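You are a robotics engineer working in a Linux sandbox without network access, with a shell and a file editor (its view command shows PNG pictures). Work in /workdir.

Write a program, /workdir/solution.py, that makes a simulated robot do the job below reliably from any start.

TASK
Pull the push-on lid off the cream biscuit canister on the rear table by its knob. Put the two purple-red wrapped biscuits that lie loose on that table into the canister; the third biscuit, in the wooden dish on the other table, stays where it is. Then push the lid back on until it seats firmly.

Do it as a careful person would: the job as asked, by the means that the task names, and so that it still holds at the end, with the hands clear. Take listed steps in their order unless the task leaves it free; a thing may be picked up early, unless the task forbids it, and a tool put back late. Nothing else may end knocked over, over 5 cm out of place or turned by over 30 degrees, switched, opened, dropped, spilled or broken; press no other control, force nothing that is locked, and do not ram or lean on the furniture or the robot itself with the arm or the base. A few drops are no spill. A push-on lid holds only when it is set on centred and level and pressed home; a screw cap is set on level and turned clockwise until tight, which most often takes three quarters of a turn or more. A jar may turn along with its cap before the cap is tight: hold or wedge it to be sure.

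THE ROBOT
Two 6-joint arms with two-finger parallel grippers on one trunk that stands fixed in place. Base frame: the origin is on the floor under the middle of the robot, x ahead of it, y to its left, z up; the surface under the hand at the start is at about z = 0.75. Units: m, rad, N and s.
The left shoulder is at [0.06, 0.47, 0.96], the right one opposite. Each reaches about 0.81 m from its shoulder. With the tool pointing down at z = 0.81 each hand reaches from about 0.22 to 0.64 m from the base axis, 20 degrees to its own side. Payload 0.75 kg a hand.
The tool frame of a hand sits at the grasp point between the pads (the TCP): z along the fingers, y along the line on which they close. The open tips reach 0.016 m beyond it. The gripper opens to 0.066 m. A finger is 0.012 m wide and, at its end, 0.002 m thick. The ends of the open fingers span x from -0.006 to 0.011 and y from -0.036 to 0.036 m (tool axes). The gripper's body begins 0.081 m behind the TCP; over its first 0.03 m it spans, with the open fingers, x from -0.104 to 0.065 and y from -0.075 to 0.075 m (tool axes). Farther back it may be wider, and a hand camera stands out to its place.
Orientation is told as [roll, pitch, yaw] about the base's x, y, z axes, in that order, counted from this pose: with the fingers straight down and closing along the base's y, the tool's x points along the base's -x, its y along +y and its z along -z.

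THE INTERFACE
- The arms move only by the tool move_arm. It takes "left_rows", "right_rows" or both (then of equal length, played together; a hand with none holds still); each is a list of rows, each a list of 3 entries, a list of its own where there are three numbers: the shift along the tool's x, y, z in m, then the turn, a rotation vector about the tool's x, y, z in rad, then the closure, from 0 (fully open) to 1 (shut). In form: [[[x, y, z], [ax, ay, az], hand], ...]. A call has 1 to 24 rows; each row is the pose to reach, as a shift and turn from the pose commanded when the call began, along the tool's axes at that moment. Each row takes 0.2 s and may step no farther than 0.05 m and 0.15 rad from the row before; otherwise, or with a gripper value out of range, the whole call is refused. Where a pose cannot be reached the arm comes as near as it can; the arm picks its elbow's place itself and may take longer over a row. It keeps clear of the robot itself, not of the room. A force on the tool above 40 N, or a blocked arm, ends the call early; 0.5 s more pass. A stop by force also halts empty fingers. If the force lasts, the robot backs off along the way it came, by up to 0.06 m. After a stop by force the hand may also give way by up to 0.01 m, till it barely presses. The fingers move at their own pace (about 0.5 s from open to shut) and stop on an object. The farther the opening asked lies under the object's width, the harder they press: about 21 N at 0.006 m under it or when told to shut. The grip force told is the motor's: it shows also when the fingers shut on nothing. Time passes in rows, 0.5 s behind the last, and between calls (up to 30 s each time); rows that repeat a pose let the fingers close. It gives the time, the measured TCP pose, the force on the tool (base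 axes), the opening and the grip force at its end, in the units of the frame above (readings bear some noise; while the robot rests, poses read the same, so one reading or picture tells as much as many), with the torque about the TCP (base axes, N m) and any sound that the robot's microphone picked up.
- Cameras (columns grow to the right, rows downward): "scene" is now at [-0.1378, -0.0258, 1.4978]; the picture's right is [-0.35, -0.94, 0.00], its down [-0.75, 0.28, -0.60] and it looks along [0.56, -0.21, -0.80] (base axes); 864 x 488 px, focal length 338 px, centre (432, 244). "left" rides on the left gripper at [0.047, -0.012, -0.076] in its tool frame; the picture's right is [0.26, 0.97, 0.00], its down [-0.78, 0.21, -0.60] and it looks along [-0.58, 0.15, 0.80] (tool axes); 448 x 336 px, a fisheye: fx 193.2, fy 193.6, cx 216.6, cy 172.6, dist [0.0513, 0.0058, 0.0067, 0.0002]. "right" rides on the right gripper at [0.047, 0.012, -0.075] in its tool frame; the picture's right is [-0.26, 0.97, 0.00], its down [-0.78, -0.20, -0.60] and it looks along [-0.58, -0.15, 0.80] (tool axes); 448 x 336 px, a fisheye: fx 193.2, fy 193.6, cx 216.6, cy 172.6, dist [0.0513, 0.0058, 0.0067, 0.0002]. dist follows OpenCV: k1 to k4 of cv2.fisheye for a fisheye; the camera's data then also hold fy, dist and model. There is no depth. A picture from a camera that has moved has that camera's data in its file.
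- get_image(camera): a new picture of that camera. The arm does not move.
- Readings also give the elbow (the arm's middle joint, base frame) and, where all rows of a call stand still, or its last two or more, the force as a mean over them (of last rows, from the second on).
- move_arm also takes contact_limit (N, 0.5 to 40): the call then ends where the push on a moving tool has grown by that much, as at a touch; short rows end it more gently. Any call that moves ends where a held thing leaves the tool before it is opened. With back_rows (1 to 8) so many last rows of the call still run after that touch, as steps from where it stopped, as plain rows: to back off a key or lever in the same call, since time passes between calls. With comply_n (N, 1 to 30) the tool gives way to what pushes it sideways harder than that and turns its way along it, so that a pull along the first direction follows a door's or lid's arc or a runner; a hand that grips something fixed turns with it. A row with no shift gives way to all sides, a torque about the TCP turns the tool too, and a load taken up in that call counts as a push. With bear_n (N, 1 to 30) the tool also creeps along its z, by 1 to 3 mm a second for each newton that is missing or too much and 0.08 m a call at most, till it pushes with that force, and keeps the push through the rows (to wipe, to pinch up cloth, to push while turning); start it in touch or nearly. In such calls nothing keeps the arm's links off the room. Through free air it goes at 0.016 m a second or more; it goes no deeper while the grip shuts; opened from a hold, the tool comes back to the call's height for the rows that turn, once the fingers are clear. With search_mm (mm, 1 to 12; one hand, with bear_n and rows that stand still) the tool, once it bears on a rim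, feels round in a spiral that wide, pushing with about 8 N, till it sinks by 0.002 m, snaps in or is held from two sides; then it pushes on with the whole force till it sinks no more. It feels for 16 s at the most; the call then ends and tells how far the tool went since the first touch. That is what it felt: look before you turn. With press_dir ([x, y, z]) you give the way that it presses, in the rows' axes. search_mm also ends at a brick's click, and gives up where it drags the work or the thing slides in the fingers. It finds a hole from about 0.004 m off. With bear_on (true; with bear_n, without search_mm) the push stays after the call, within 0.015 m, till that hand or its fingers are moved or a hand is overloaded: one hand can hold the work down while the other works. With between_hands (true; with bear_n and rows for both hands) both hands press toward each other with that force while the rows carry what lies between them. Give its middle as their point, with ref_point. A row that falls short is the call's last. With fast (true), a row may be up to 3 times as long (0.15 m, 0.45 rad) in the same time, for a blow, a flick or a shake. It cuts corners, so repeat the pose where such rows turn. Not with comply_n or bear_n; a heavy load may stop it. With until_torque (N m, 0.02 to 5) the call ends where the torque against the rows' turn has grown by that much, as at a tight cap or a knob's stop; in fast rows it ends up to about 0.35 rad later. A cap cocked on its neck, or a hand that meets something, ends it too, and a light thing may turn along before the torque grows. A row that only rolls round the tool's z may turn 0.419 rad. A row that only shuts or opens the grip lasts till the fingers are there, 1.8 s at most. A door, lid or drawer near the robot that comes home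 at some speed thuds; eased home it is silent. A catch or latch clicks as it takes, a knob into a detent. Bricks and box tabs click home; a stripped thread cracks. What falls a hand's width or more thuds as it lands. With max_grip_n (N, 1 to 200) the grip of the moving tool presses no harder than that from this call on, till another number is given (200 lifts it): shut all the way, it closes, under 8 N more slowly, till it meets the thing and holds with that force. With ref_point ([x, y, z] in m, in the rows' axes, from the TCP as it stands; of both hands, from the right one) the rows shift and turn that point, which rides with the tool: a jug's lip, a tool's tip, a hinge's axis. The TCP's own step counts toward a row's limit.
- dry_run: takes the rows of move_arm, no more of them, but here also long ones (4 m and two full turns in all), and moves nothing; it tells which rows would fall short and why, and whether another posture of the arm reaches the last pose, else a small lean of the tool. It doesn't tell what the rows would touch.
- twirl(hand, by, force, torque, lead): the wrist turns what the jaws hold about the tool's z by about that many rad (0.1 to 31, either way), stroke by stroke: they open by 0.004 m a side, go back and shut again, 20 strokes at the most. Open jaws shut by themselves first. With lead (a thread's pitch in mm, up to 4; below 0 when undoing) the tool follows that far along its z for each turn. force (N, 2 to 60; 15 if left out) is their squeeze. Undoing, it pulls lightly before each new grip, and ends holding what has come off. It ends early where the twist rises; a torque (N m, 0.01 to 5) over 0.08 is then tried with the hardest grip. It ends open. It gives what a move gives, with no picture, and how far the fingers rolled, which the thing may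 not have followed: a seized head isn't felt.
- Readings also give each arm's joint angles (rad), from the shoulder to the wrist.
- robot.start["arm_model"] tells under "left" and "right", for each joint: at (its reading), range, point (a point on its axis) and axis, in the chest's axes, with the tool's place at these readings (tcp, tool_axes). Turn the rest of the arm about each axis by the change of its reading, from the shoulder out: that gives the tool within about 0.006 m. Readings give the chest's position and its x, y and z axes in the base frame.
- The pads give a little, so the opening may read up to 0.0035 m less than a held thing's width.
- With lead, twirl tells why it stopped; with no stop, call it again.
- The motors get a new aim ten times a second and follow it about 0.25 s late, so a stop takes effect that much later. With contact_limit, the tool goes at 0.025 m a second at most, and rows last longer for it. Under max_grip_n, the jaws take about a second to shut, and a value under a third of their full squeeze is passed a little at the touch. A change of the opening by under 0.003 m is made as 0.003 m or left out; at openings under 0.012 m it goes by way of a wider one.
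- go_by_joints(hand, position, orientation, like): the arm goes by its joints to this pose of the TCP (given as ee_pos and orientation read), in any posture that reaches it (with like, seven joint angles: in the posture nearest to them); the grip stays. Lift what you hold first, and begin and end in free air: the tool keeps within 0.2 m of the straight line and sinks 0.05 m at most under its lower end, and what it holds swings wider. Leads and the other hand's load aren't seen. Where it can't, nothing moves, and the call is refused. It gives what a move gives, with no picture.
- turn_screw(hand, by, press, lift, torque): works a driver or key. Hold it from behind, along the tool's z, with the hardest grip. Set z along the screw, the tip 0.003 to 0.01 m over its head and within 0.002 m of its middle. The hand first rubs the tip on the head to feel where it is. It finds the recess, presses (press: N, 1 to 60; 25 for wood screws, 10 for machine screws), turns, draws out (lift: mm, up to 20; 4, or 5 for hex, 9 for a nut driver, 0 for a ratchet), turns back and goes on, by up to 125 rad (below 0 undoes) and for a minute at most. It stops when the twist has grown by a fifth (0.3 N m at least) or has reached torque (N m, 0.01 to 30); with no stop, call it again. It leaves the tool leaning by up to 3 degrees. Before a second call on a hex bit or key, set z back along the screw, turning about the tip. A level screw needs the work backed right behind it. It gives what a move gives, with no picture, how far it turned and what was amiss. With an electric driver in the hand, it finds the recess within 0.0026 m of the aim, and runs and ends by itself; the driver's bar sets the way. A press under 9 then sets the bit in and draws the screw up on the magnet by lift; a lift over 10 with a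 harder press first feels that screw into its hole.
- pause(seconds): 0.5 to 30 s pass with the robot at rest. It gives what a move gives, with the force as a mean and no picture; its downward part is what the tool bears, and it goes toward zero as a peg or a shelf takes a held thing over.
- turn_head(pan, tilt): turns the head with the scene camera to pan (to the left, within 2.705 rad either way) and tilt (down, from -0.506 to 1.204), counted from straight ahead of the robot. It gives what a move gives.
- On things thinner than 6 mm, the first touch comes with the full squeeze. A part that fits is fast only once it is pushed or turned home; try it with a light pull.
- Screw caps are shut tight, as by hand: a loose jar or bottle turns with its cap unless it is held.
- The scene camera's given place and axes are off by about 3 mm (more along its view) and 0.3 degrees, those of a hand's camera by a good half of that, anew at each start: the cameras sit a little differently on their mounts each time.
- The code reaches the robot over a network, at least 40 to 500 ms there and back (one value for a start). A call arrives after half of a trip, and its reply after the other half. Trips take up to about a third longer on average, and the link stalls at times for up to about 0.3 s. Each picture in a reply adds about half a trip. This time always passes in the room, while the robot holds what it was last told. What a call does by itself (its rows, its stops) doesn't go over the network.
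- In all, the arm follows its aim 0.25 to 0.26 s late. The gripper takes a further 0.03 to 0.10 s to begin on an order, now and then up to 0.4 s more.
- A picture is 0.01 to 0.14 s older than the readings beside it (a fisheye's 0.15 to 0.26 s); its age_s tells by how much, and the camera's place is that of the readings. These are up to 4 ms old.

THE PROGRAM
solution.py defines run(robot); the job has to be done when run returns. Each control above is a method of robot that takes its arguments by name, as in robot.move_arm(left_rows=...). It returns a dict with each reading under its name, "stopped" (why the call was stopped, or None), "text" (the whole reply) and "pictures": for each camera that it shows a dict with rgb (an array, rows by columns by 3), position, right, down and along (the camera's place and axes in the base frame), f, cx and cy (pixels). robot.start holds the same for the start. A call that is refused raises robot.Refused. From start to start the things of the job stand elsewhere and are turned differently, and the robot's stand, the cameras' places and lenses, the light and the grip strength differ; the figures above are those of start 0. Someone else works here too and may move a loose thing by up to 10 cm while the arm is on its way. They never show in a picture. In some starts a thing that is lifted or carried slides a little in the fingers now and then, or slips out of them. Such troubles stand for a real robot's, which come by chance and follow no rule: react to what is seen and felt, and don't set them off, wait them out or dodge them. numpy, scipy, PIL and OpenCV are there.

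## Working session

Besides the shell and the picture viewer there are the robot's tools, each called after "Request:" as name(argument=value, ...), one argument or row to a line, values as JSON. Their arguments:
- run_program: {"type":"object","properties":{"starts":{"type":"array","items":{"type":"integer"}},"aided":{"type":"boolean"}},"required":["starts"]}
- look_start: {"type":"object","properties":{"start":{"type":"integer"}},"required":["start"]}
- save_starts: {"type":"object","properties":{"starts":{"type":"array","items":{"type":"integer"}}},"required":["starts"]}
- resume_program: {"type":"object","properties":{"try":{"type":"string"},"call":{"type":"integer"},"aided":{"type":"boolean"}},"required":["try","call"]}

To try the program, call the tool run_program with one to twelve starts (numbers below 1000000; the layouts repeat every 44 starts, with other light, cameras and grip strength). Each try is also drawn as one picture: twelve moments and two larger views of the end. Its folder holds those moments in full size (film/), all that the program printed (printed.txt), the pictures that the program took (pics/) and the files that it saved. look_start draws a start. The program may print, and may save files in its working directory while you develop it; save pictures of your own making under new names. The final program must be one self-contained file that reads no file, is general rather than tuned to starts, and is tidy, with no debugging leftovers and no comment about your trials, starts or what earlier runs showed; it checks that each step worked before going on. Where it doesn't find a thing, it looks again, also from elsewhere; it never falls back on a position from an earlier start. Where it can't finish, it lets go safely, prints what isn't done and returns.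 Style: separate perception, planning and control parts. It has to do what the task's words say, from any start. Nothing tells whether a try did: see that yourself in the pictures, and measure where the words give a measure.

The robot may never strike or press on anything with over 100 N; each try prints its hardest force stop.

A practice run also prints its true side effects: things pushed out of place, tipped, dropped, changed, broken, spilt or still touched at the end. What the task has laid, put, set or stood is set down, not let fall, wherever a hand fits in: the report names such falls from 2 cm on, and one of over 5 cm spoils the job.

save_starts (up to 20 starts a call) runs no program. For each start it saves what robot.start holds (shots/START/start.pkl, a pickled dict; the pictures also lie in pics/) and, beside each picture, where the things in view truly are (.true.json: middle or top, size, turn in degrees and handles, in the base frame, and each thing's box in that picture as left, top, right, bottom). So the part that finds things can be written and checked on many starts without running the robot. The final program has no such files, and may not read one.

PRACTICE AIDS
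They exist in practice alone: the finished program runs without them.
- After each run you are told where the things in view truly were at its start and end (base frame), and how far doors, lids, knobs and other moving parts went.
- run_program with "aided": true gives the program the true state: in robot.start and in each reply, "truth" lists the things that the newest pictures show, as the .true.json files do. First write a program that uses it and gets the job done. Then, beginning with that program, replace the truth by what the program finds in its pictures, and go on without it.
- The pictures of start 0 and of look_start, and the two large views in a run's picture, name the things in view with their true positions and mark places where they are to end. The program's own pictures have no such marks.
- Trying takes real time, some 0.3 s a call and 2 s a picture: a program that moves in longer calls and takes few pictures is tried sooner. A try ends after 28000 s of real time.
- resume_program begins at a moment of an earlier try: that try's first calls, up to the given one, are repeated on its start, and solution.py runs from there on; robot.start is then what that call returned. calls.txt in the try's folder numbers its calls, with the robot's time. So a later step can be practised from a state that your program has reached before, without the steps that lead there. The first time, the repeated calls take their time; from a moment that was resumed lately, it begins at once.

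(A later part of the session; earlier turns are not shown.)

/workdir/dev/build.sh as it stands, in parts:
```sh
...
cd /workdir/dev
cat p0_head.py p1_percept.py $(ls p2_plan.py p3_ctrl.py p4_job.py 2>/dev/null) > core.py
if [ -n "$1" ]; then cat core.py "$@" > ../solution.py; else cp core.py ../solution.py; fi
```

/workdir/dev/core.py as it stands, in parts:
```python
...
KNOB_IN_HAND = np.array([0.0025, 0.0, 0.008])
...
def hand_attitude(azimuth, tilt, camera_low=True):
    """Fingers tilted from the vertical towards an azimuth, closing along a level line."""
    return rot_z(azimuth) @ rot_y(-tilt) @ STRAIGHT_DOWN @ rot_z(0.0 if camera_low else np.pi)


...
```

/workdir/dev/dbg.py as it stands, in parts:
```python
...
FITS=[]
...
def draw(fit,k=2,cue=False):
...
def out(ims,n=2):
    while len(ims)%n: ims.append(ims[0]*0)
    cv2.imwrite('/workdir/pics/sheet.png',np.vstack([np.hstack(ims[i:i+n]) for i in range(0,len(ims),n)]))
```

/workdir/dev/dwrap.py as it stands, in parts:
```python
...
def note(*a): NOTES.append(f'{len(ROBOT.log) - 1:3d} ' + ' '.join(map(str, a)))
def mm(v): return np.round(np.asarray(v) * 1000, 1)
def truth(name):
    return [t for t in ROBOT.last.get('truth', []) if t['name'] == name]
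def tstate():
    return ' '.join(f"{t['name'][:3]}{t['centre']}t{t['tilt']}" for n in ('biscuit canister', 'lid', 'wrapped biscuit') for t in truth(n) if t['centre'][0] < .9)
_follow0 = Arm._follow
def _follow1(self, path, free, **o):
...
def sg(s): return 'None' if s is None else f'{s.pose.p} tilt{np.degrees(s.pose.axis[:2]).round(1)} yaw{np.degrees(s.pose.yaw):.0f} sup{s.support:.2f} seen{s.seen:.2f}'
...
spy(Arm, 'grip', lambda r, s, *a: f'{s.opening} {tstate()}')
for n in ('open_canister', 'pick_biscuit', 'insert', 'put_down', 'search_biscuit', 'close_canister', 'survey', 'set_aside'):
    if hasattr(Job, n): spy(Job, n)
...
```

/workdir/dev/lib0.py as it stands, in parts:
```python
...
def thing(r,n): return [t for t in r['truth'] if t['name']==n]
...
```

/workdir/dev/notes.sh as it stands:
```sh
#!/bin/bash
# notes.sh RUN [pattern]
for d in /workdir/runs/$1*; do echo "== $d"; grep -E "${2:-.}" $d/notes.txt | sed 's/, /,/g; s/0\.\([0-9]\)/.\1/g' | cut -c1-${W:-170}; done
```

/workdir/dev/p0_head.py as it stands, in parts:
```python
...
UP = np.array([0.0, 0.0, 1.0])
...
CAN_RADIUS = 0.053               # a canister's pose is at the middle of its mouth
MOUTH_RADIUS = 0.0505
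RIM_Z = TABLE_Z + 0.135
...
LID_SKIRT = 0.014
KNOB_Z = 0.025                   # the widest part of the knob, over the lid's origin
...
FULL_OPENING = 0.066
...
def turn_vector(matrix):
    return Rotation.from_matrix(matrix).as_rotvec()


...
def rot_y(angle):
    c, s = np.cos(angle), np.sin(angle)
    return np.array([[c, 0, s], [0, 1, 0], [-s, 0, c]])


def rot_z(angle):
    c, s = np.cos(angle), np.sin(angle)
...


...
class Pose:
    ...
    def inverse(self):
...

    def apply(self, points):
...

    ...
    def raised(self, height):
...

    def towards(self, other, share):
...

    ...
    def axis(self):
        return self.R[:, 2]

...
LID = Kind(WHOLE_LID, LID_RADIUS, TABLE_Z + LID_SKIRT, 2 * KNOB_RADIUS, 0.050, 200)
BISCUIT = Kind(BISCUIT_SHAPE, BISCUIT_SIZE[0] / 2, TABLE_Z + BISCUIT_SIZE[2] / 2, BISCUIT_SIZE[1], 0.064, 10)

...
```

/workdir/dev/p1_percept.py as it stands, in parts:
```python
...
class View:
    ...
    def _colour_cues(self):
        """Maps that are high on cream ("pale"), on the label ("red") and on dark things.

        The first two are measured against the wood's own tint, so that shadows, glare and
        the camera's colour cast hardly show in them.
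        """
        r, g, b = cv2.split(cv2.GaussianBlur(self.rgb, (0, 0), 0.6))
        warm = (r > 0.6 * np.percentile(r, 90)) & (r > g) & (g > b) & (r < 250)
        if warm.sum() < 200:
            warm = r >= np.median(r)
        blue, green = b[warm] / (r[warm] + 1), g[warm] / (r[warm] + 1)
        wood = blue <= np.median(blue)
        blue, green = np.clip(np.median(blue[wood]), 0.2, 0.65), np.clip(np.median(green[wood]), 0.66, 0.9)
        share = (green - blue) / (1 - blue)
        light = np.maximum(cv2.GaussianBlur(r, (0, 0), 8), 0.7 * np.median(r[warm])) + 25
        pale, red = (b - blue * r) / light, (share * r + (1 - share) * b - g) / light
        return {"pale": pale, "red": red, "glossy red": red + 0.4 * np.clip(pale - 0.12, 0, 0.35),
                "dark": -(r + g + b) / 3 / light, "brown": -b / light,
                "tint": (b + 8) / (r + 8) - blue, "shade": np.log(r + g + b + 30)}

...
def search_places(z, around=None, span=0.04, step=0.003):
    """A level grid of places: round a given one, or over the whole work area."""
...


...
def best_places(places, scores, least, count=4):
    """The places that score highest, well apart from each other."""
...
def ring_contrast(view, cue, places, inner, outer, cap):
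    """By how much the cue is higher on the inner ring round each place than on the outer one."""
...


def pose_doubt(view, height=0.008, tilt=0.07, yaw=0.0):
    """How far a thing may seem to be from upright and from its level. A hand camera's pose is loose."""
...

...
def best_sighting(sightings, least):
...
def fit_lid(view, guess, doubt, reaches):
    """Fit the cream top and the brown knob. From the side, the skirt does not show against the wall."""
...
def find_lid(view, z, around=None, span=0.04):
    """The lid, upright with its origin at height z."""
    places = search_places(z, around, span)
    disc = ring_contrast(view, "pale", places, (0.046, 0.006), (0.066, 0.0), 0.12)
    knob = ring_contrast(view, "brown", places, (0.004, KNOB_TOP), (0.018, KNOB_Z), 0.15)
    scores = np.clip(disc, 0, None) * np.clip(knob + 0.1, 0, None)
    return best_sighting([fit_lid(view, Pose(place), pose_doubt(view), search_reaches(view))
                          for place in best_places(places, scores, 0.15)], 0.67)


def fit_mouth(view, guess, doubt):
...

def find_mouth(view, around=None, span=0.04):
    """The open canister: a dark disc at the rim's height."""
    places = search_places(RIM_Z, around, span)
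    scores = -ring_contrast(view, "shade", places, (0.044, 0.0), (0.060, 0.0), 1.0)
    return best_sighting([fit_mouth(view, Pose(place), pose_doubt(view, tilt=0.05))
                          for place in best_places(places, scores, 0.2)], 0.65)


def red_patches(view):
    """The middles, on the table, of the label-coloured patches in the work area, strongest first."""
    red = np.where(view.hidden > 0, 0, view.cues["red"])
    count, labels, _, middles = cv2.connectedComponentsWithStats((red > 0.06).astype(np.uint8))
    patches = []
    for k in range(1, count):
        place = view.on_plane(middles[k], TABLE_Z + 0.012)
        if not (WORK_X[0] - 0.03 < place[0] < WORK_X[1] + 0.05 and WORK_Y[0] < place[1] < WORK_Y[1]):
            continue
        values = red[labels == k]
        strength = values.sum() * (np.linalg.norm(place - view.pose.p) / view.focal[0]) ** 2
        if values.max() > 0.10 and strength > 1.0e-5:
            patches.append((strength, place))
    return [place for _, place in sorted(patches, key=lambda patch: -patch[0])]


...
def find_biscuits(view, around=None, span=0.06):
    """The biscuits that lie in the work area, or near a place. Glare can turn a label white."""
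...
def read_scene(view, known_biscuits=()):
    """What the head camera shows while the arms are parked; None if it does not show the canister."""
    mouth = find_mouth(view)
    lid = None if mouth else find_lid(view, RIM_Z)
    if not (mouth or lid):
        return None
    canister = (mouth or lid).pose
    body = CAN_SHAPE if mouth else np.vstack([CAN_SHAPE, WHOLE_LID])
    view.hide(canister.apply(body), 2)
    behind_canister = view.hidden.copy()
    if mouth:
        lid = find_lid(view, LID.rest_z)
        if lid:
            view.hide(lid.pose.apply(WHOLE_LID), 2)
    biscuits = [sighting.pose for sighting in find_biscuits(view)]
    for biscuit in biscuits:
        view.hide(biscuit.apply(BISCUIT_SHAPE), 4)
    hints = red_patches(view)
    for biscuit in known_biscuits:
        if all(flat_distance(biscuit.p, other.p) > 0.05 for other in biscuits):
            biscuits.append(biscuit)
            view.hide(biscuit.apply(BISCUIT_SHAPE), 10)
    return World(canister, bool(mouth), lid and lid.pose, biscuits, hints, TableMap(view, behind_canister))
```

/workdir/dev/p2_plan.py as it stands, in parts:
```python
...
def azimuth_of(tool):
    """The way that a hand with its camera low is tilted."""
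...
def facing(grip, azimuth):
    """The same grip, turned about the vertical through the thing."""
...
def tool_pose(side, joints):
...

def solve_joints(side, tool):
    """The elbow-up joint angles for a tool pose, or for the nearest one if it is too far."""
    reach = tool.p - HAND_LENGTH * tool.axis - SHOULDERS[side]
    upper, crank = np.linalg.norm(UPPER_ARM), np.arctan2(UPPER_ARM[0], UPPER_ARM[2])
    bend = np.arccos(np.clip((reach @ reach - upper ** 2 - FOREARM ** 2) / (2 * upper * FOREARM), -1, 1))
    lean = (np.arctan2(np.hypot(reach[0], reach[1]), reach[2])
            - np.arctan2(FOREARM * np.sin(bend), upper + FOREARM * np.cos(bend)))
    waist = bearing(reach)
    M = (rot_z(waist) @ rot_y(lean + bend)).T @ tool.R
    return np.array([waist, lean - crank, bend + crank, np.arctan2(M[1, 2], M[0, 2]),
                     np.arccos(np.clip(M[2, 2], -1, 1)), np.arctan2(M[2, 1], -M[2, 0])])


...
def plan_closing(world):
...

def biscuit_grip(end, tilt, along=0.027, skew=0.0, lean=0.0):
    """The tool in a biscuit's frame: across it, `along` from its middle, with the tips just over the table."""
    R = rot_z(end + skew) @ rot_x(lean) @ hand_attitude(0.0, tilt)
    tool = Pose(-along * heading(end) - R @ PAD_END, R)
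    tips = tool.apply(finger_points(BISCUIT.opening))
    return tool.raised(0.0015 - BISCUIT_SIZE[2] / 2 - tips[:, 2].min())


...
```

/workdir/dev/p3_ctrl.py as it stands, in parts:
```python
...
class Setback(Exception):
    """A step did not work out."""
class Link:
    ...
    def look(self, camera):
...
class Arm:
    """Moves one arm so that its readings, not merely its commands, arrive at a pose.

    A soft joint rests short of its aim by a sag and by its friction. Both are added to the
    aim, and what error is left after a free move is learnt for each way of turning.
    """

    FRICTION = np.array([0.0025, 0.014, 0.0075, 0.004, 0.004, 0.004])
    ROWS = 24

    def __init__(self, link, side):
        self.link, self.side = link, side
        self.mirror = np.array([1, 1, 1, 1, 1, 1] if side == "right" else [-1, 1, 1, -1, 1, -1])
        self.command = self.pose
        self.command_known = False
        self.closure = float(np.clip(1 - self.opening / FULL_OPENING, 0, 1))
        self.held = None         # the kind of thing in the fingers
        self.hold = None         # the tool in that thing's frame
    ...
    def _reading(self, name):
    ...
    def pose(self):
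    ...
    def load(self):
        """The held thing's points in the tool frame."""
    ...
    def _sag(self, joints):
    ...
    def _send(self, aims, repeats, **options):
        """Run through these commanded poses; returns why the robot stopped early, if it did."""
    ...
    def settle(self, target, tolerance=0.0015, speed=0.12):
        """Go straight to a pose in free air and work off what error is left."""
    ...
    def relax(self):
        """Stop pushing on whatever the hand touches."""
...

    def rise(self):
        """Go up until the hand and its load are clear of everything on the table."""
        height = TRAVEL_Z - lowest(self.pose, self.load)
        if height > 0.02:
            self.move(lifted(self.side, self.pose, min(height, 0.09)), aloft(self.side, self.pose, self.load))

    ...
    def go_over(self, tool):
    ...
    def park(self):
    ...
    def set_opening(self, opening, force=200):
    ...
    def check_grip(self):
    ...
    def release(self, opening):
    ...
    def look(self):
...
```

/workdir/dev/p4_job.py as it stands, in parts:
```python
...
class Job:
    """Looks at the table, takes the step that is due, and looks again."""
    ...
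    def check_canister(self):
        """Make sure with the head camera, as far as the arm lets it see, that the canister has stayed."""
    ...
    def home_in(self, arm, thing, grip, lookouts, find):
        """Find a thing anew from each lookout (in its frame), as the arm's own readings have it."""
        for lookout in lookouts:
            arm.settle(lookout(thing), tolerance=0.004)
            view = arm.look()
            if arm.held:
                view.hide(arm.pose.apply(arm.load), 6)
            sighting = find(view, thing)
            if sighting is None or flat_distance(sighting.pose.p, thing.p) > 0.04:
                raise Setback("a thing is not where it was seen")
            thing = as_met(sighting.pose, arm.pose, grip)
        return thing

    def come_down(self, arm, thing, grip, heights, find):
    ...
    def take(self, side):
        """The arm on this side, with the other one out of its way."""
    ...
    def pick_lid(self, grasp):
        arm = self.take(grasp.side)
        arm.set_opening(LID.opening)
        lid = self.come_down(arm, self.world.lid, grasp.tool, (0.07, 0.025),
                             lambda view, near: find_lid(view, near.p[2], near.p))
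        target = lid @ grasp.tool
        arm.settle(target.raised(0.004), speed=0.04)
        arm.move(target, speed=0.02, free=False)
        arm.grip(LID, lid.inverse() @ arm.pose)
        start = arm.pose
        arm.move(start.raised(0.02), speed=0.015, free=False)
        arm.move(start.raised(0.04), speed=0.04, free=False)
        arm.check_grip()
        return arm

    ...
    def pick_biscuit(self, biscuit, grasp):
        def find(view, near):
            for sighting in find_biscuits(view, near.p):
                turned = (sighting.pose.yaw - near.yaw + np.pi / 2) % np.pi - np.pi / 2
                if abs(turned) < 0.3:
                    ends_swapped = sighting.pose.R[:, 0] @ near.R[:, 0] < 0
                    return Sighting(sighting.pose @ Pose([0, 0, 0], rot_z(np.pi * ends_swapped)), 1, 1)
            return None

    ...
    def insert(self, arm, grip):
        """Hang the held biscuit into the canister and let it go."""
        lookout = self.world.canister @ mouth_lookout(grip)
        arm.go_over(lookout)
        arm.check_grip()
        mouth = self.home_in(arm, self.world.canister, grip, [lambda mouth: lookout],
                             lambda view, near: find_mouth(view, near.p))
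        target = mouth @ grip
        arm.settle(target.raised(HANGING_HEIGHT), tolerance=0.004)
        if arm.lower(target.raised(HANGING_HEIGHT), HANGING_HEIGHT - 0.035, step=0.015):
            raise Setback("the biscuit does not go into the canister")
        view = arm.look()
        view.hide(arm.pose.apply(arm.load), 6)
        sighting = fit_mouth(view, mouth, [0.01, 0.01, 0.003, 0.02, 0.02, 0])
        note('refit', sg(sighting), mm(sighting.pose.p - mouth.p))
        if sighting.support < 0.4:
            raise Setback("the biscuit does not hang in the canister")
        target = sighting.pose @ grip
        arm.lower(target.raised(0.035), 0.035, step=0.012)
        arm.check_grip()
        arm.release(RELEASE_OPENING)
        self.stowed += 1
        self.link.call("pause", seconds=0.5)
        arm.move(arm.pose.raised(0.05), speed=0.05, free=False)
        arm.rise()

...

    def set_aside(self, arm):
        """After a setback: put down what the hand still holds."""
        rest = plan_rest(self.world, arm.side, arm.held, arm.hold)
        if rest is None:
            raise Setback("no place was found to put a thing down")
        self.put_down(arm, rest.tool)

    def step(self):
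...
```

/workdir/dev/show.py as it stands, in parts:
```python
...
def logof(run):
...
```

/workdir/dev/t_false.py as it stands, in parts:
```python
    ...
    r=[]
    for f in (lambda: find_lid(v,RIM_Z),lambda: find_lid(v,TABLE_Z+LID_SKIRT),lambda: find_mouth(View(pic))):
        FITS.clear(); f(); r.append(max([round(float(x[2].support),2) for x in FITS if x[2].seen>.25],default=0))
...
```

View /workdir/pics/sheet.png

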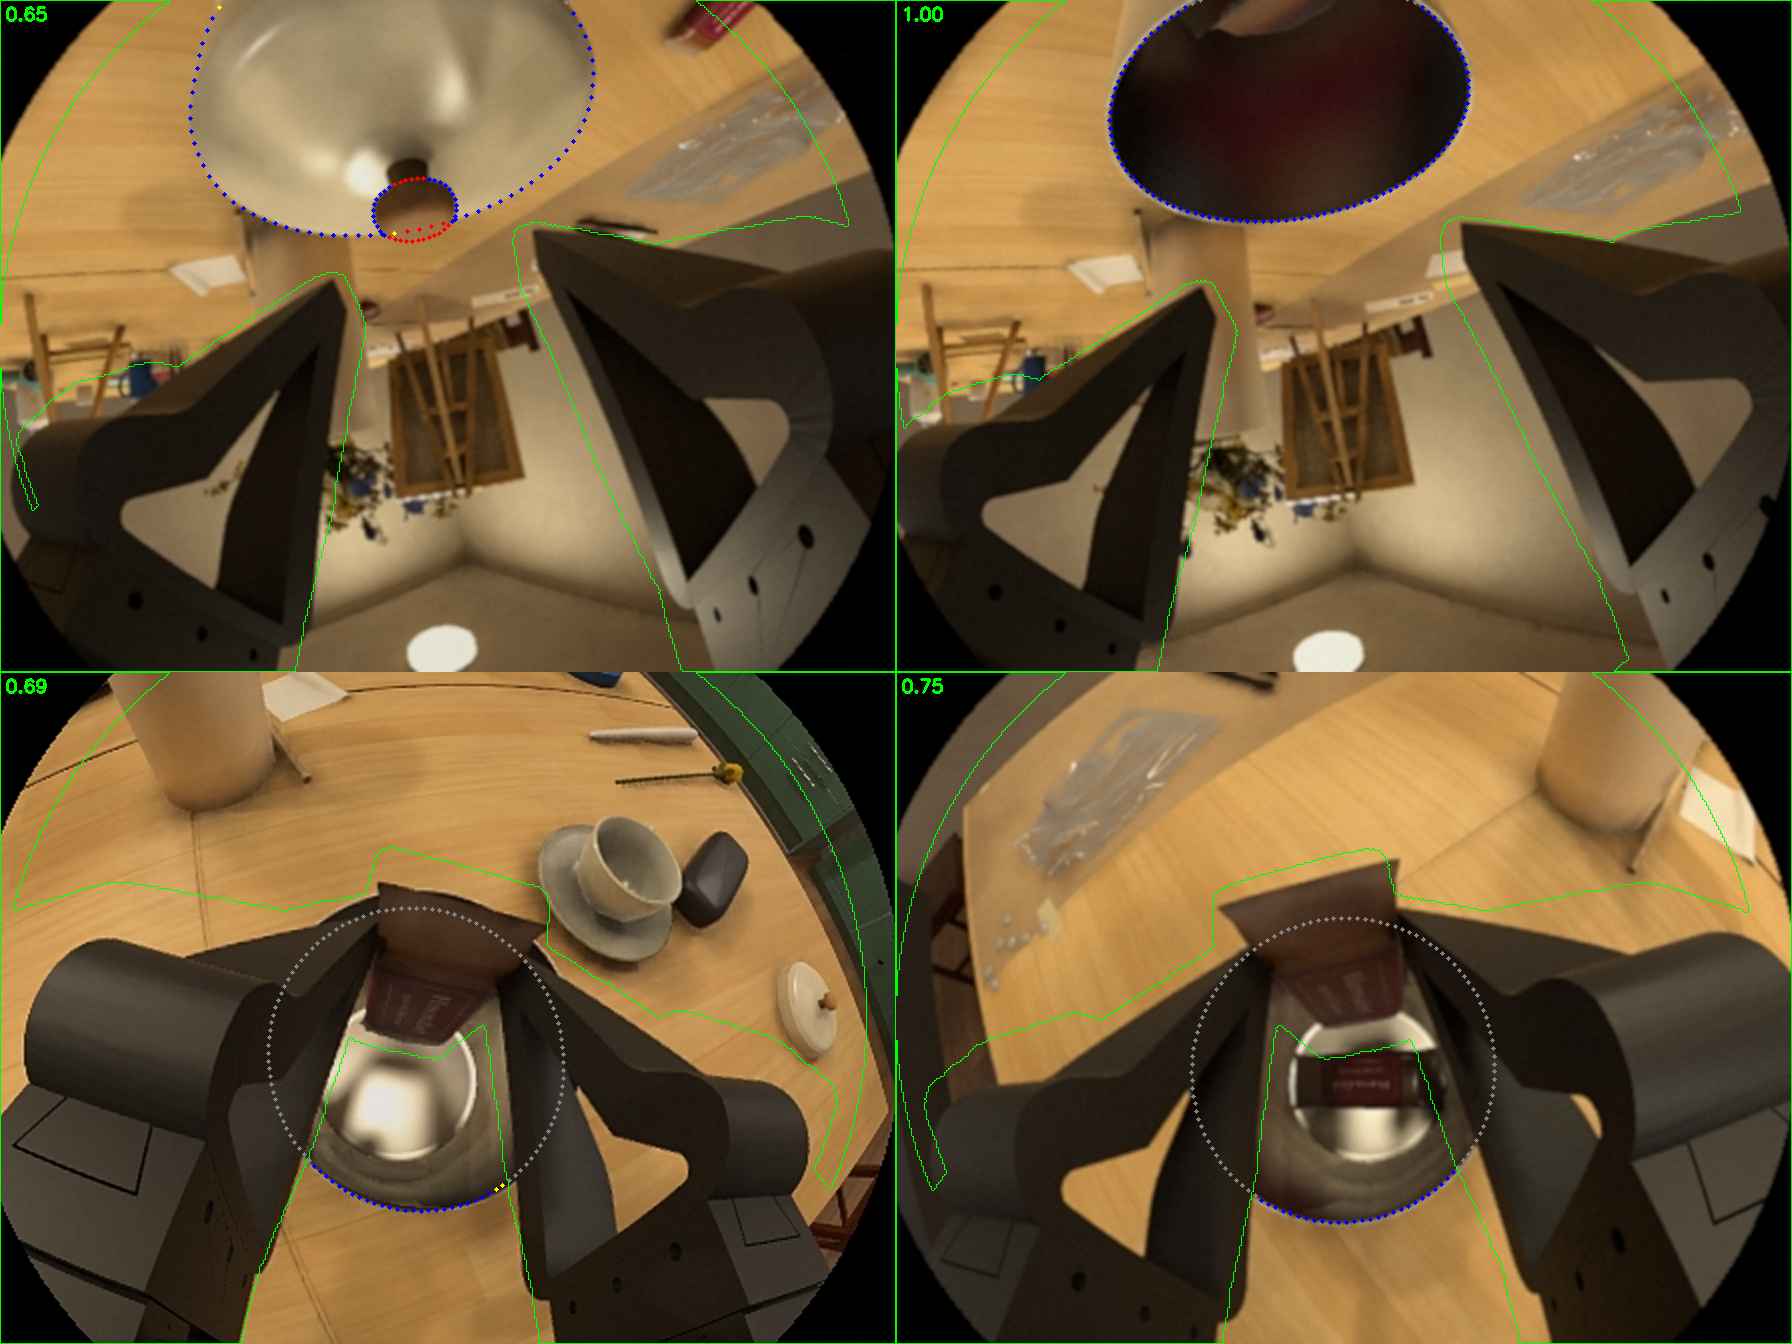

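```bash
cd /workdir/dev && python - <<'E'
s=open('p1_percept.py').read()
s=s.replace('''"shade": np.log(r + g + b + 30)}''','''"gloom": -np.log(r + g + b + 30)}''')
a=s.index("def find_mouth"); b=s.index("def red_patches")
s=s[:a]+'''def find_mouth(view, z, around=None, span=0.04):
    """The open canister: a dark disc at height z."""
    places = search_places(z, around, span)
    scores = sum(ring_contrast(view, "gloom", places, (MOUTH_RADIUS - gap, 0.0), (MOUTH_RADIUS + gap, 0.0), 0.7)
                 for gap in (0.004, 0.009)) / 2
    return best_sighting([fit_mouth(view, Pose(place), pose_doubt(view, tilt=0.05))
                          for place in best_places(places, scores, 0.2)], 0.65)


'''+s[b:]
s=s.replace("mouth = find_mouth(view)","mouth = find_mouth(view, RIM_Z)")
s=s.replace("for place in best_places(places, scores, 0.15)], 0.67)","for place in best_places(places, scores, 0.15)], 0.67 if around is None else 0.55)")
open('p1_percept.py','w').write(s)

s=open('p2_plan.py').read()
s=s.replace('''def biscuit_grip(''','''def dipped_lid(azimuth, dip, outside, depth):
    """The lid in the frame of the mouth, dipping its near edge this far outside the wall and under the rim."""
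    edge = Pose([-CAN_RADIUS - outside, 0, -depth], rot_y(-dip))
    return Pose([0, 0, 0], rot_z(azimuth)) @ edge @ Pose([CAN_RADIUS, 0, LID_SKIRT], rot_z(-azimuth))


def biscuit_grip(''')
s=s.replace('''def solve_joints(''','''def joint_torques(side, joints, force):
    """What the joints have to give for the tool to push with this force."""
    here = tool_pose(side, joints).p
    return np.array([(tool_pose(side, joints + step).p - here) @ force / 1e-5 for step in 1e-5 * np.eye(6)])


def solve_joints(''')
open('p2_plan.py','w').write(s)

s=open('p3_ctrl.py').read()
s=s.replace("    ROWS = 24\n","    STIFFNESS = np.array([600, 300, 600, 100, 100, 100])\n    ROWS = 24\n")
s=s.replace('''    def rise(self):''','''    def push(self, force):
        """Push down on what the hand touches, with about this force and none to the side."""
        joints = self.joints
        torques = joint_torques(self.side, joints, -force * UP)
        aim = joints + self._sag(joints) + torques / self.STIFFNESS + np.clip(torques, -1, 1) * self.FRICTION
        aim = tool_pose(self.side, aim)
        return self._send([self.command.towards(aim, share) for share in (0.25, 0.5, 0.75, 1.0)], repeats=2)

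    def rise(self):''')
open('p3_ctrl.py','w').write(s)

s=open('p4_job.py').read()
s=s.replace("lambda view, near: find_mouth(view, near.p))","find_mouth)").replace('''(0.07, 0.025),
                             lambda view, near: find_lid(view, near.p[2], near.p))''','''(0.07, 0.025), find_lid)''')
s=s.replace("sighting = find(view, thing)","sighting = find(view, thing.p[2], thing.p)")
s=s.replace('''        def find(view, near):
            for sighting in find_biscuits(view, near.p):
                turned = (sighting.pose.yaw - near.yaw + np.pi / 2) % np.pi - np.pi / 2
                if abs(turned) < 0.3:
                    ends_swapped = sighting.pose.R[:, 0] @ near.R[:, 0] < 0
''','''        def find(view, _, around):
            for sighting in find_biscuits(view, around):
                turned = (sighting.pose.yaw - biscuit.yaw + np.pi / 2) % np.pi - np.pi / 2
                if abs(turned) < 0.3:
                    ends_swapped = sighting.pose.R[:, 0] @ biscuit.R[:, 0] < 0
''')
s=s.replace('''    def set_aside(''','''    def close_canister(self):
        move = plan_closing(self.world)
        if move is None:
            raise Setback("no way was found to put the lid on")
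        arm, grip = self.take(move.leave.side), move.leave.tool
        arm.set_opening(FULL_OPENING)
        mouth = self.come_down(arm, self.world.canister, grip, (0.07, 0.012), find_mouth)
        self.pick_lid(move.fetch)
        arm.go_over(mouth @ grip)
        self.check_canister()
        self.hook_lid(arm, mouth, grip)
        self.press_lid(arm)

    def hook_lid(self, arm, mouth, grip):
        """Hook the lid's near edge over the rim, draw it against the wall, and lay the lid level."""
        azimuth = azimuth_of(grip)
        arm.settle(mouth @ dipped_lid(azimuth, 0.17, 0.006, -0.02) @ grip, tolerance=0.003)
        sighting = fit_lid(arm.look(), arm.pose @ arm.hold.inverse(), [0.005, 0.005, 0.005, 0.1, 0.1, 0], (10, 8, 6, 4, 3, 2, 2))
        hold = facing(sighting.pose.inverse() @ arm.pose, azimuth)
        note('hold', sg(sighting), mm(hold.p - grip.p), np.degrees(turn_vector(grip.R.T @ hold.R)).round(1))
        arm.check_grip()
        if sighting.support < 0.4:
            raise Setback("the lid does not sit in the fingers as it should")
        arm.settle(mouth @ dipped_lid(azimuth, 0.17, 0.006, -0.006) @ hold, speed=0.03)
        for stage in ((0.17, 0.006, 0.010), (0.17, -0.003, 0.011), (0.08, -0.003, 0.011), (0.0, -0.003, 0.012), (0.0, 0.0, 0.016)):
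            arm.move(mouth @ dipped_lid(azimuth, *stage) @ hold, speed=0.02, free=False)
            lid = (mouth @ Pose([0, 0, 0], rot_z(azimuth))).inverse() @ arm.pose @ hold.inverse()
            note('stage', stage, 'read', mm(lid.p), np.degrees(lid.axis[:2]).round(1), rel(azimuth))

    def press_lid(self, arm):
        arm.release(0.028)
        note('released', rel())
        self.link.sounds = ""
        for force in (5, 12, 19, 26, 33, 40):
            stopped = arm.push(force)
            note('push', force, arm._reading('wrist_force'), mm(arm.pose.p), rel())
            if stopped or "snap" in self.link.sounds:
                break
        self.seated = "snap" in self.link.sounds
        arm.relax()
        arm.set_opening(LID.opening)
        arm.move(arm.pose.raised(0.04), speed=0.05, free=False)
        arm.park()
        note('end', self.seated, rel())

    def set_aside(''')
open('p4_job.py','w').write(s)
s=open('p0_head.py').read()
s=s.replace("BISCUIT_SIZE[1], 0.064, 10)","BISCUIT_SIZE[1], 0.064, 200)")
open('p0_head.py','w').write(s)
s=open('dwrap.py').read()
s=s.replace("_follow0 = Arm._follow",'''def rel(az=0.0):
    c, l = truth('biscuit canister'), truth('lid')
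    if not (c and l): return 'unseen ' + tstate()
    d = rot_z(-az) @ (np.array(l[0]['centre']) - c[0]['centre'] - [0, 0, .076])
    return f"lid{mm(d).round()} t{l[0]['tilt']} can{c[0]['centre']} t{c[0]['tilt']}"
_follow0 = Arm._follow''').replace("'survey', 'set_aside')","'survey', 'set_aside', 'hook_lid')")
open('dwrap.py','w').write(s)
E
cat > d_fill.py <<'E'
def main(robot):
    job = Job(robot)
    for _ in range(12):
        try: job.step()
        except Setback as e: print(len(ROBOT.log) - 1, str(e)[:60])
        if any(' end ' in n for n in NOTES): break
    print(NOTES[-1])
E
./build.sh dwrap.py d_fill.py; python - <<'E'
from dbg import *
for run in ('018_start3','018_start0','018_start1','018_start2'):
    log=logof(run); o=''
    for i in [i for i,l in enumerate(log) if l[0]=='get_image'][-9:]:
        v,t,r=load('',i,log); c=[t for t in log[0][2]['truth'] if 'canis' in t['name']][0]['centre']
        s=find_mouth(v,RIM_Z,np.array(c)); o+=f" {i}{'S' if t is None else 'H'}:{s and round(s.support,2)}"
    print(o)
E
sed -i 's/find_mouth(View(pic))/find_mouth(View(pic),RIM_Z)/' t_false.py; python t_false.py | tail -2
```

```text
 159H:1.0 162H:1.0 164S:1.0 169H:1.0 171H:1.0 173S:1.0 177H:1.0 179H:1.0 181H:1.0
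 137S:1.0 139H:None 141H:None 150H:0.82 158H:1.0 167S:1.0 171H:0.99 173H:0.99 175H:1.0
 128S:1.0 131H:None 133H:None 141H:0.7 149H:0.98 159S:1.0 164H:0.97 167H:0.99 169H:1.0
 116S:1.0 118H:None 120H:None 133H:0.73 141H:1.0 150S:1.0 155H:1.0 158H:0.99 160H:1.0
 [0.28 0.32 0.33 0.31 0.32 0.38 0.32 0.36 0.33 0.27 0.32 0.32 0.37 0.33 0.38 0.31 0.36 0.38 0.53 0.42 0.41 0.42 0.36 0.36 0.38 0.33 0.33 0.35 0.33
  0.38 0.33 0.33]]
```

Request:
run_program(
  starts=[0,1,2,3],
  aided=true,
)

```text
start 0: the program ran to its end; ended at 313 s after 182 calls; force stops 0; side effects: none; picture: runs/019_start0/film.png
truly, at the start (base frame, m): biscuit canister middle [0.333, 0.039, 0.817], turned 61.0 degrees; wrapped biscuit middle [0.313, -0.195, 0.758], turned -47.0 degrees; wrapped biscuit middle [0.356, 0.191, 0.758], turned -179.0 degrees; lid middle [0.333, 0.039, 0.893], turned 61.0 degrees; coffee cup middle [0.453, -0.133, 0.783], turned -55.0 degrees; saucer middle [0.446, -0.123, 0.76], turned 90.0 degrees; glasses case lid middle [0.438, -0.278, 0.779], turned to -0.0 degrees (shut 0.0, open 95.0); glasses case middle [0.438, -0.278, 0.759], turned 114.0 degrees
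truly, at the end (base frame, m): biscuit canister middle [0.333, 0.039, 0.817], turned 61.0 degrees; wrapped biscuit middle [0.333, 0.039, 0.788], turned -114.0 degrees; wrapped biscuit middle [0.333, 0.039, 0.769], turned 164.0 degrees; plastic wrapping film middle [0.458, 0.48, 0.754], its own corners [[0.62, 0.426, 0.758], [0.542, 0.629, 0.754], [0.304, 0.524, 0.762], [0.375, 0.371, 0.782]], 90% lying open; glasses case lid middle [0.438, -0.278, 0.779], turned to -0.0 degrees (shut 0.0, open 95.0); glasses case middle [0.438, -0.278, 0.759], turned 114.0 degrees
truly, parts that move: glasses case lid turns from 0 (shut) to 95 (open) degrees: -0 at the start, -0 to -0 on the way, -0 at the end
91 the biscuit does not go into the canister
182 end True unseen bis[0.333, 0.039, 0.817]t0 wra[0.333, 0.039, 0.788]t15 wra[0.333, 0.039, 0.769]t12

start 1: the program ran to its end; ended at 336 s after 173 calls; force stops 1, the hardest at 40 N; side effects: none; picture: runs/019_start1/film.png
truly, at the start (base frame, m): biscuit canister middle [0.357, 0.026, 0.817], turned -76.0 degrees; wrapped biscuit middle [0.273, -0.167, 0.758], turned 87.0 degrees; wrapped biscuit middle [0.467, 0.143, 0.758], turned 33.0 degrees; lid middle [0.357, 0.026, 0.893], turned -76.0 degrees; coffee cup middle [0.59, -0.183, 0.783], turned -55.0 degrees; saucer middle [0.583, -0.173, 0.76], turned 90.0 degrees
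truly, at the end (base frame, m): biscuit canister middle [0.358, 0.026, 0.817], turned -76.0 degrees; wrapped biscuit middle [0.358, 0.026, 0.769], turned -76.0 degrees; wrapped biscuit middle [0.356, 0.024, 0.798], turned -28.0 degrees; plastic wrapping film middle [0.508, 0.43, 0.754], its own corners [[0.67, 0.376, 0.758], [0.592, 0.58, 0.754], [0.354, 0.474, 0.762], [0.425, 0.321, 0.782]], 90% lying open; glasses case lid middle [0.575, -0.328, 0.779], turned to -0.0 degrees (shut 0.0, open 95.0)
truly, parts that move: glasses case lid turns from 0 (shut) to 95 (open) degrees: -0 at the start, -0 to -0 on the way, -0 at the end
173 end True unseen bis[0.358, 0.026, 0.817]t0 wra[0.358, 0.026, 0.769]t12 wra[0.356, 0.024, 0.798]t22

start 2: the program ran to its end; ended at 394 s after 229 calls; force stops 0; side effects: none; picture: runs/019_start2/film.png
truly, at the start (base frame, m): biscuit canister middle [0.432, -0.034, 0.817], turned 93.0 degrees; wrapped biscuit middle [0.375, -0.182, 0.758], turned 40.0 degrees; wrapped biscuit middle [0.359, 0.114, 0.758], turned 167.0 degrees; lid middle [0.432, -0.034, 0.893], turned 93.0 degrees; coffee cup middle [0.59, -0.183, 0.783], turned -55.0 degrees
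truly, at the end (base frame, m): biscuit canister middle [0.433, -0.035, 0.817], turned 96.0 degrees; plastic wrapping film middle [0.558, 0.43, 0.754], its own corners [[0.72, 0.376, 0.758], [0.642, 0.579, 0.754], [0.404, 0.474, 0.762], [0.475, 0.321, 0.782]], 90% lying open
truly, parts that move: glasses case lid turns from 0 (shut) to 95 (open) degrees: -0 at the start, -0 to -0 on the way, -0 at the end
51 the left arm was stopped (stopped in row 6 (left hand): the 
77 the biscuit does not go into the canister
229 end True unseen bis[0.433, -0.035, 0.817]t0 wra[0.448, -0.019, 0.822]t70 wra[0.434, -0.036, 0.771]t14

start 3: the program ran to its end; ended at 564 s after 324 calls; force stops 0; side effects: none; picture: runs/019_start3/film.png
truly, at the start (base frame, m): biscuit canister middle [0.553, 0.015, 0.817], turned -113.0 degrees; wrapped biscuit middle [0.338, -0.137, 0.758], turned 63.0 degrees; wrapped biscuit middle [0.454, 0.219, 0.758], turned 20.0 degrees; lid middle [0.553, 0.015, 0.893], turned -113.0 degrees
truly, at the end (base frame, m): biscuit canister middle [0.552, 0.014, 0.817], turned -113.0 degrees; wrapped biscuit middle [0.552, 0.014, 0.769], turned -36.0 degrees; plastic wrapping film middle [0.508, 0.48, 0.754], its own corners [[0.669, 0.426, 0.758], [0.592, 0.63, 0.754], [0.354, 0.524, 0.762], [0.425, 0.371, 0.782]], 90% lying open
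truly, parts that move: glasses case lid turns from 0 (shut) to 95 (open) degrees: -0 at the start, -0 to -0 on the way, -0 at the end
149 the right hand does not hold what it should
180 the lid does not sit in the fingers as it should
221 the lid does not sit in the fingers as it should
264 the lid does not sit in the fingers as it should
324 end True unseen bis[0.552, 0.014, 0.817]t0 wra[0.552, 0.014, 0.788]t166 wra[0.552, 0.014, 0.769]t168
```

```bash
cd /workdir/dev && ./notes.sh 019 "SETBACK|hold|stage|released|push|lower True.*wra\[[^]]*\.[89]|heard: [ps]" | sed 's/bis\[[^]]*\]t0//; s/SETBACK the .*was st.*/SETBACK slip/'
```

```text
== /workdir/runs/019_start0
 21 move_arm stopped: None heard: pop
 91 lower True sunk [-.2 -.6 69.9]  wra[.335,.046,.9]t50 wra[.333,.038,.77]t13
 91 SETBACK the biscuit does not go into the canister
166 hold [.3263 .0288 .9363] tilt[ -4.5 -1.9] yaw54 sup.61 seen.65 [-1.3  .4 -.3] [-.7  .8  .3]
171 stage (.17,.006,.01) read [-8.2 -.6 12.2] [-9.6  .3] lid[-12.   1.  14.] t8 can[.333,.039,.817] t0
172 stage (.17,-.003,.011) read [ .3 -.4 11.7] [-9.5  .3] lid[-3.  2. 13.] t8 can[.333,.039,.818] t0
173 stage (.08,-.003,.011) read [ 2.6 -1.3  7. ] [-4.6  .2] lid[0. 0. 9.] t3 can[.333,.039,.817] t0
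174 stage (.0,-.003,.012) read [ 3.9 -.4  3.4] [-.1  .3] lid[1. 0. 5.] t1 can[.333,.039,.818] t0
175 stage (.0,.0,.016) read [ 2.1 -.8 -.7] [-.3  .3] lid[0. 0. 1.] t1 can[.333,.039,.818] t0
176 released lid[0. 0. 1.] t0 can[.333,.039,.817] t0
177 push 5 [2.0,.9,6.0] [327.   35.3 921.5] lid[0. 0. 1.] t0 can[.333,.039,.817] t0
178 move_arm stopped: None heard: snap
178 push 12 [2.9,3.8,12.3] [326.5  34.7 919.8] lid[ 0.  0. -1.] t0 can[.333,.039,.817] t0
== /workdir/runs/019_start1
 17 move_arm stopped: None heard: pop
159 hold [.3565 .0154 .9256] tilt[-5.6 -8.9] yaw5 sup.65 seen.64 [.1 .6 .2] [ .1  2.1 -0. ]
162 stage (.17,.006,.01) read [-7.7  1.  17.8] [-10.   -.3] lid[-12.   1.  21.] t10 can[.358,.026,.817] t0
163 stage (.17,-.003,.011) read [-.4  .4 14.1] [-9.9 -.3] lid[-5.  1. 17.] t9 can[.358,.026,.817] t0
164 stage (.08,-.003,.011) read [1.8 .4 8.3] [-4.7 -.2] lid[-2.  1. 11.] t4 can[.358,.026,.817] t0
165 stage (.0,-.003,.012) read [ 3.6 -1.1  2.2] [-.1  .2] lid[0. 0. 3.] t0 can[.358,.026,.818] t0
166 stage (.0,.0,.016) read [ 1.6 -1.  -.5] [-.1  .2] lid[-1. -0.  1.] t1 can[.357,.026,.818] t0
167 released lid[0. 0. 1.] t0 can[.358,.026,.817] t0
168 push 5 [-2.1,-3.3,4.1] [361.3  23.8 915.5] lid[-1. -1.  1.] t0 can[.358,.026,.817] t0
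169 move_arm stopped: None heard: snap
169 push 12 [-2.1,-2.8,9.6] [361.1  23.4 914.8] lid[ 0.  0. -1.] t0 can[.357,.026,.818] t0
== /workdir/runs/019_start2
 21 move_arm stopped: None heard: pop
 51 SETBACK slip
 77 lower True sunk [-.6 -.5 39.6]  lid[.558,.233,.772]t0 wra[.375,-.182,.758]t0 wra[.443,-.038,.937]t121
 77 SETBACK the biscuit does not go into the canister
215 hold [ .4322 -.0262  .9251] tilt[-7.5  3.1] yaw-28 sup.60 seen.63 [-1.7 -.3 -1.4] [ .1  .5 -0. ]
218 stage (.17,.006,.01) read [-8.9  .1 13.3] [-9.8  0. ] lid[-13.   2.  16.] t9 can[.432,-.034,.817] t0
219 stage (.17,-.003,.011) read [ 1.3  .2 14.7] [-9.9  .1] lid[-5.  1. 16.] t9 can[.434,-.035,.818] t1
220 stage (.08,-.003,.011) read [ 3.6 -.7 14. ] [-5.5  .2] lid[-2.  0. 16.] t5 can[.433,-.036,.817] t0
221 stage (.0,-.003,.012) read [ 5.3 -1.1  5.9] [-.5  .2] lid[-1. -1.  7.] t3 can[.433,-.036,.818] t0
222 stage (.0,.0,.016) read [ 1.4 -.7  1.5] [-.3  .2] lid[-1. -0.  2.] t3 can[.432,-.034,.819] t1
223 released lid[0. 1. 1.] t0 can[.433,-.036,.817] t0
224 push 5 [-11.4,16.9,.6] [435.7 -29.9 91.2] lid[0. 1. 1.] t0 can[.433,-.036,.817] t0
225 move_arm stopped: None heard: snap
225 push 12 [-3.2,6.5,7.0] [435.5 -29.8 909.6] lid[ 0.  0. -1.] t1 can[.433,-.035,.818] t0
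== /workdir/runs/019_start3
 19 move_arm stopped: None heard: pop
149 SETBACK the right hand does not hold what it should
180 hold [.5339 .0063 .931 ] tilt[-11.8  -7. ] yaw86 sup.16 seen.55 [2.6 .8 2.1] [-2.7  1.6  2.7]
180 SETBACK the lid does not sit in the fingers as it should
221 hold [.5336 .0084 .9353] tilt[-9.  -9.5] yaw61 sup.29 seen.56 [ .7 -.1 -.4] [ .2  1.4 -.2]
221 SETBACK the lid does not sit in the fingers as it should
264 hold [.5347 .0071 .9364] tilt[-7.9 -9.9] yaw86 sup.16 seen.58 [-.1  .1 -1. ] [ .6  .9 -.6]
264 SETBACK the lid does not sit in the fingers as it should
308 hold [.5334 .0139 .9317] tilt[ -6.1 -11.6] yaw86 sup.47 seen.58 [-.7 -2.9  3.7] [ 2.4  .8 -2.4]
313 stage (.17,.006,.01) read [-8.9 -.4 14.5] [-10.    .1] lid[-16.  -2.  18.] t11 can[.552,.015,.817] t0
314 stage (.17,-.003,.011) read [-.8  .4 12. ] [-9.6  .1] lid[-6. -1. 16.] t10 can[.552,.015,.817] t0
315 stage (.08,-.003,.011) read [ 2.7 -.4 12.8] [-5.3  .4] lid[-4. -1. 17.] t6 can[.552,.015,.817] t0
316 stage (.0,-.003,.012) read [ 5.4 -.1 11.5] [-.8  .5] lid[ 0.  0. 17.] t3 can[.552,.015,.817] t0
317 stage (.0,.0,.016) read [ 1.2 -1.7  .1] [-.4  .5] lid[-3. -2.  4.] t6 can[.552,.015,.818] t0
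318 released lid[0. 0. 1.] t0 can[.552,.015,.817] t0
319 push 5 [-2.9,-2.3,3.1] [537.3   7.7 923.3] lid[0. 0. 1.] t1 can[.552,.015,.817] t0
320 move_arm stopped: None heard: snap
320 push 12 [-1.0,-1.2,8.5] [537.1   7.5 922. ] lid[ 0. -1. -1.] t1 can[.552,.015,.818] t0
```

```bash
cd /workdir/dev && ./notes.sh 019_start1 "stopped: s|stopped: f|force" -B3; grep -B3 -A3 "stopped: s" ../runs/019_start1/notes.txt | cut -c1-220; grep -B8 -A6 "does not hold" ../runs/019_start3/notes.txt | cut -c1-200; python - <<'E'
from dbg import *
ims=[]
for run,i in (('019_start3',180),('019_start3',221),('019_start0',166),('019_start2',215)):
    v,t,r=load(run,i); tilt=.8 if '3' in run else .4
    g=Pose(t.apply(KNOB_IN_HAND)); R=t.R@hand_attitude(0,tilt).T; g=Pose(g.p-R[:,2]*KNOB_Z,R)
    FITS.clear(); fit_lid(v,g,[0.005, 0.005, 0.005, 0.1, 0.1, 0], (10, 8, 6, 4, 3, 2, 2)); ims.append(draw(FITS[0],2))
out(ims,2)
E
```

```text
== /workdir/runs/019_start1
 28 move_arm stopped: stopped in row 4 (right hand): the force on the tool passed its limit at 40 N (the readings are from after the stop); the commanded pose is now the 
 16 grip 0.02 bis[0.358, 0.026, 0.818]t0 lid[0.358, 0.026, 0.893]t0 wra[0.273, -0.167, 0.758]t0 wra[0.467, 0.143, 0.758]t0
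 17 move_arm stopped: None heard: pop
 18 > put_down bis[0.358, 0.026, 0.817]t0 lid[0.357, 0.027, 0.932]t0 wra[0.273, -0.167, 0.758]t0 wra[0.467, 0.143, 0.758]t0
 28 move_arm stopped: stopped in row 4 (right hand): the force on the tool passed its limit at 40 N (the readings are from after the stop); the commanded pose is now the measured one heard: None
 29 lower True sunk [-0.2  0.5 26.9] bis[0.358, 0.026, 0.817]t0 lid[0.375, -0.427, 0.772]t0 wra[0.273, -0.167, 0.758]t0 wra[0.467, 0.143, 0.758]t0
 31 > survey bis[0.358, 0.026, 0.817]t0 lid[0.375, -0.428, 0.772]t0 wra[0.273, -0.167, 0.758]t0 wra[0.467, 0.143, 0.758]t0
 34 find_mouth S [0.3524 0.0257 0.885 ] tilt[0. 0.] yaw0 sup1.00 seen1.00
127 find_biscuits S 
127 > close_canister bis[0.552, 0.015, 0.817]t0 lid[0.458, -0.44, 0.772]t0 wra[0.552, 0.015, 0.788]t166 wra[0.552, 0.015, 0.769]t168
131 find_mouth H [0.5444 0.0185 0.8959] tilt[-1.3 -1.6] yaw-0 sup1.00 seen0.55
134 find_mouth H [0.5421 0.016  0.8932] tilt[-1.2 -2.1] yaw-0 sup1.00 seen0.80
139 find_lid H [ 0.4492 -0.422   0.76  ] tilt[-0.3 -2.5] yaw-0 sup1.00 seen0.48
141 find_lid H [ 0.4465 -0.4249  0.7589] tilt[-0.3 -1.9] yaw-0 sup0.84 seen0.75
147 grip 0.02 bis[0.552, 0.015, 0.817]t0 lid[0.462, -0.437, 0.773]t1 wra[0.552, 0.015, 0.769]t168
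148 move_arm stopped: stopped in row 7 (right hand): the held thing left the tool; the commanded pose is now the measured one heard: None
149 SETBACK the right hand does not hold what it should
150 > survey bis[0.552, 0.015, 0.817]t0 lid[0.463, -0.436, 0.772]t0 wra[0.552, 0.015, 0.769]t168
154 find_mouth S [0.5581 0.0138 0.885 ] tilt[0. 0.] yaw0 sup1.00 seen1.00
154 find_lid S [ 0.4672 -0.4395  0.764 ] tilt[0. 0.] yaw0 sup0.92 seen1.00
154 find_biscuits S 
154 > close_canister bis[0.552, 0.015, 0.817]t0 lid[0.463, -0.436, 0.772]t0 wra[0.552, 0.015, 0.769]t168
160 find_mouth H [0.544  0.0187 0.8946] tilt[-1.3 -1.5] yaw-0 sup1.00 seen0.53
```

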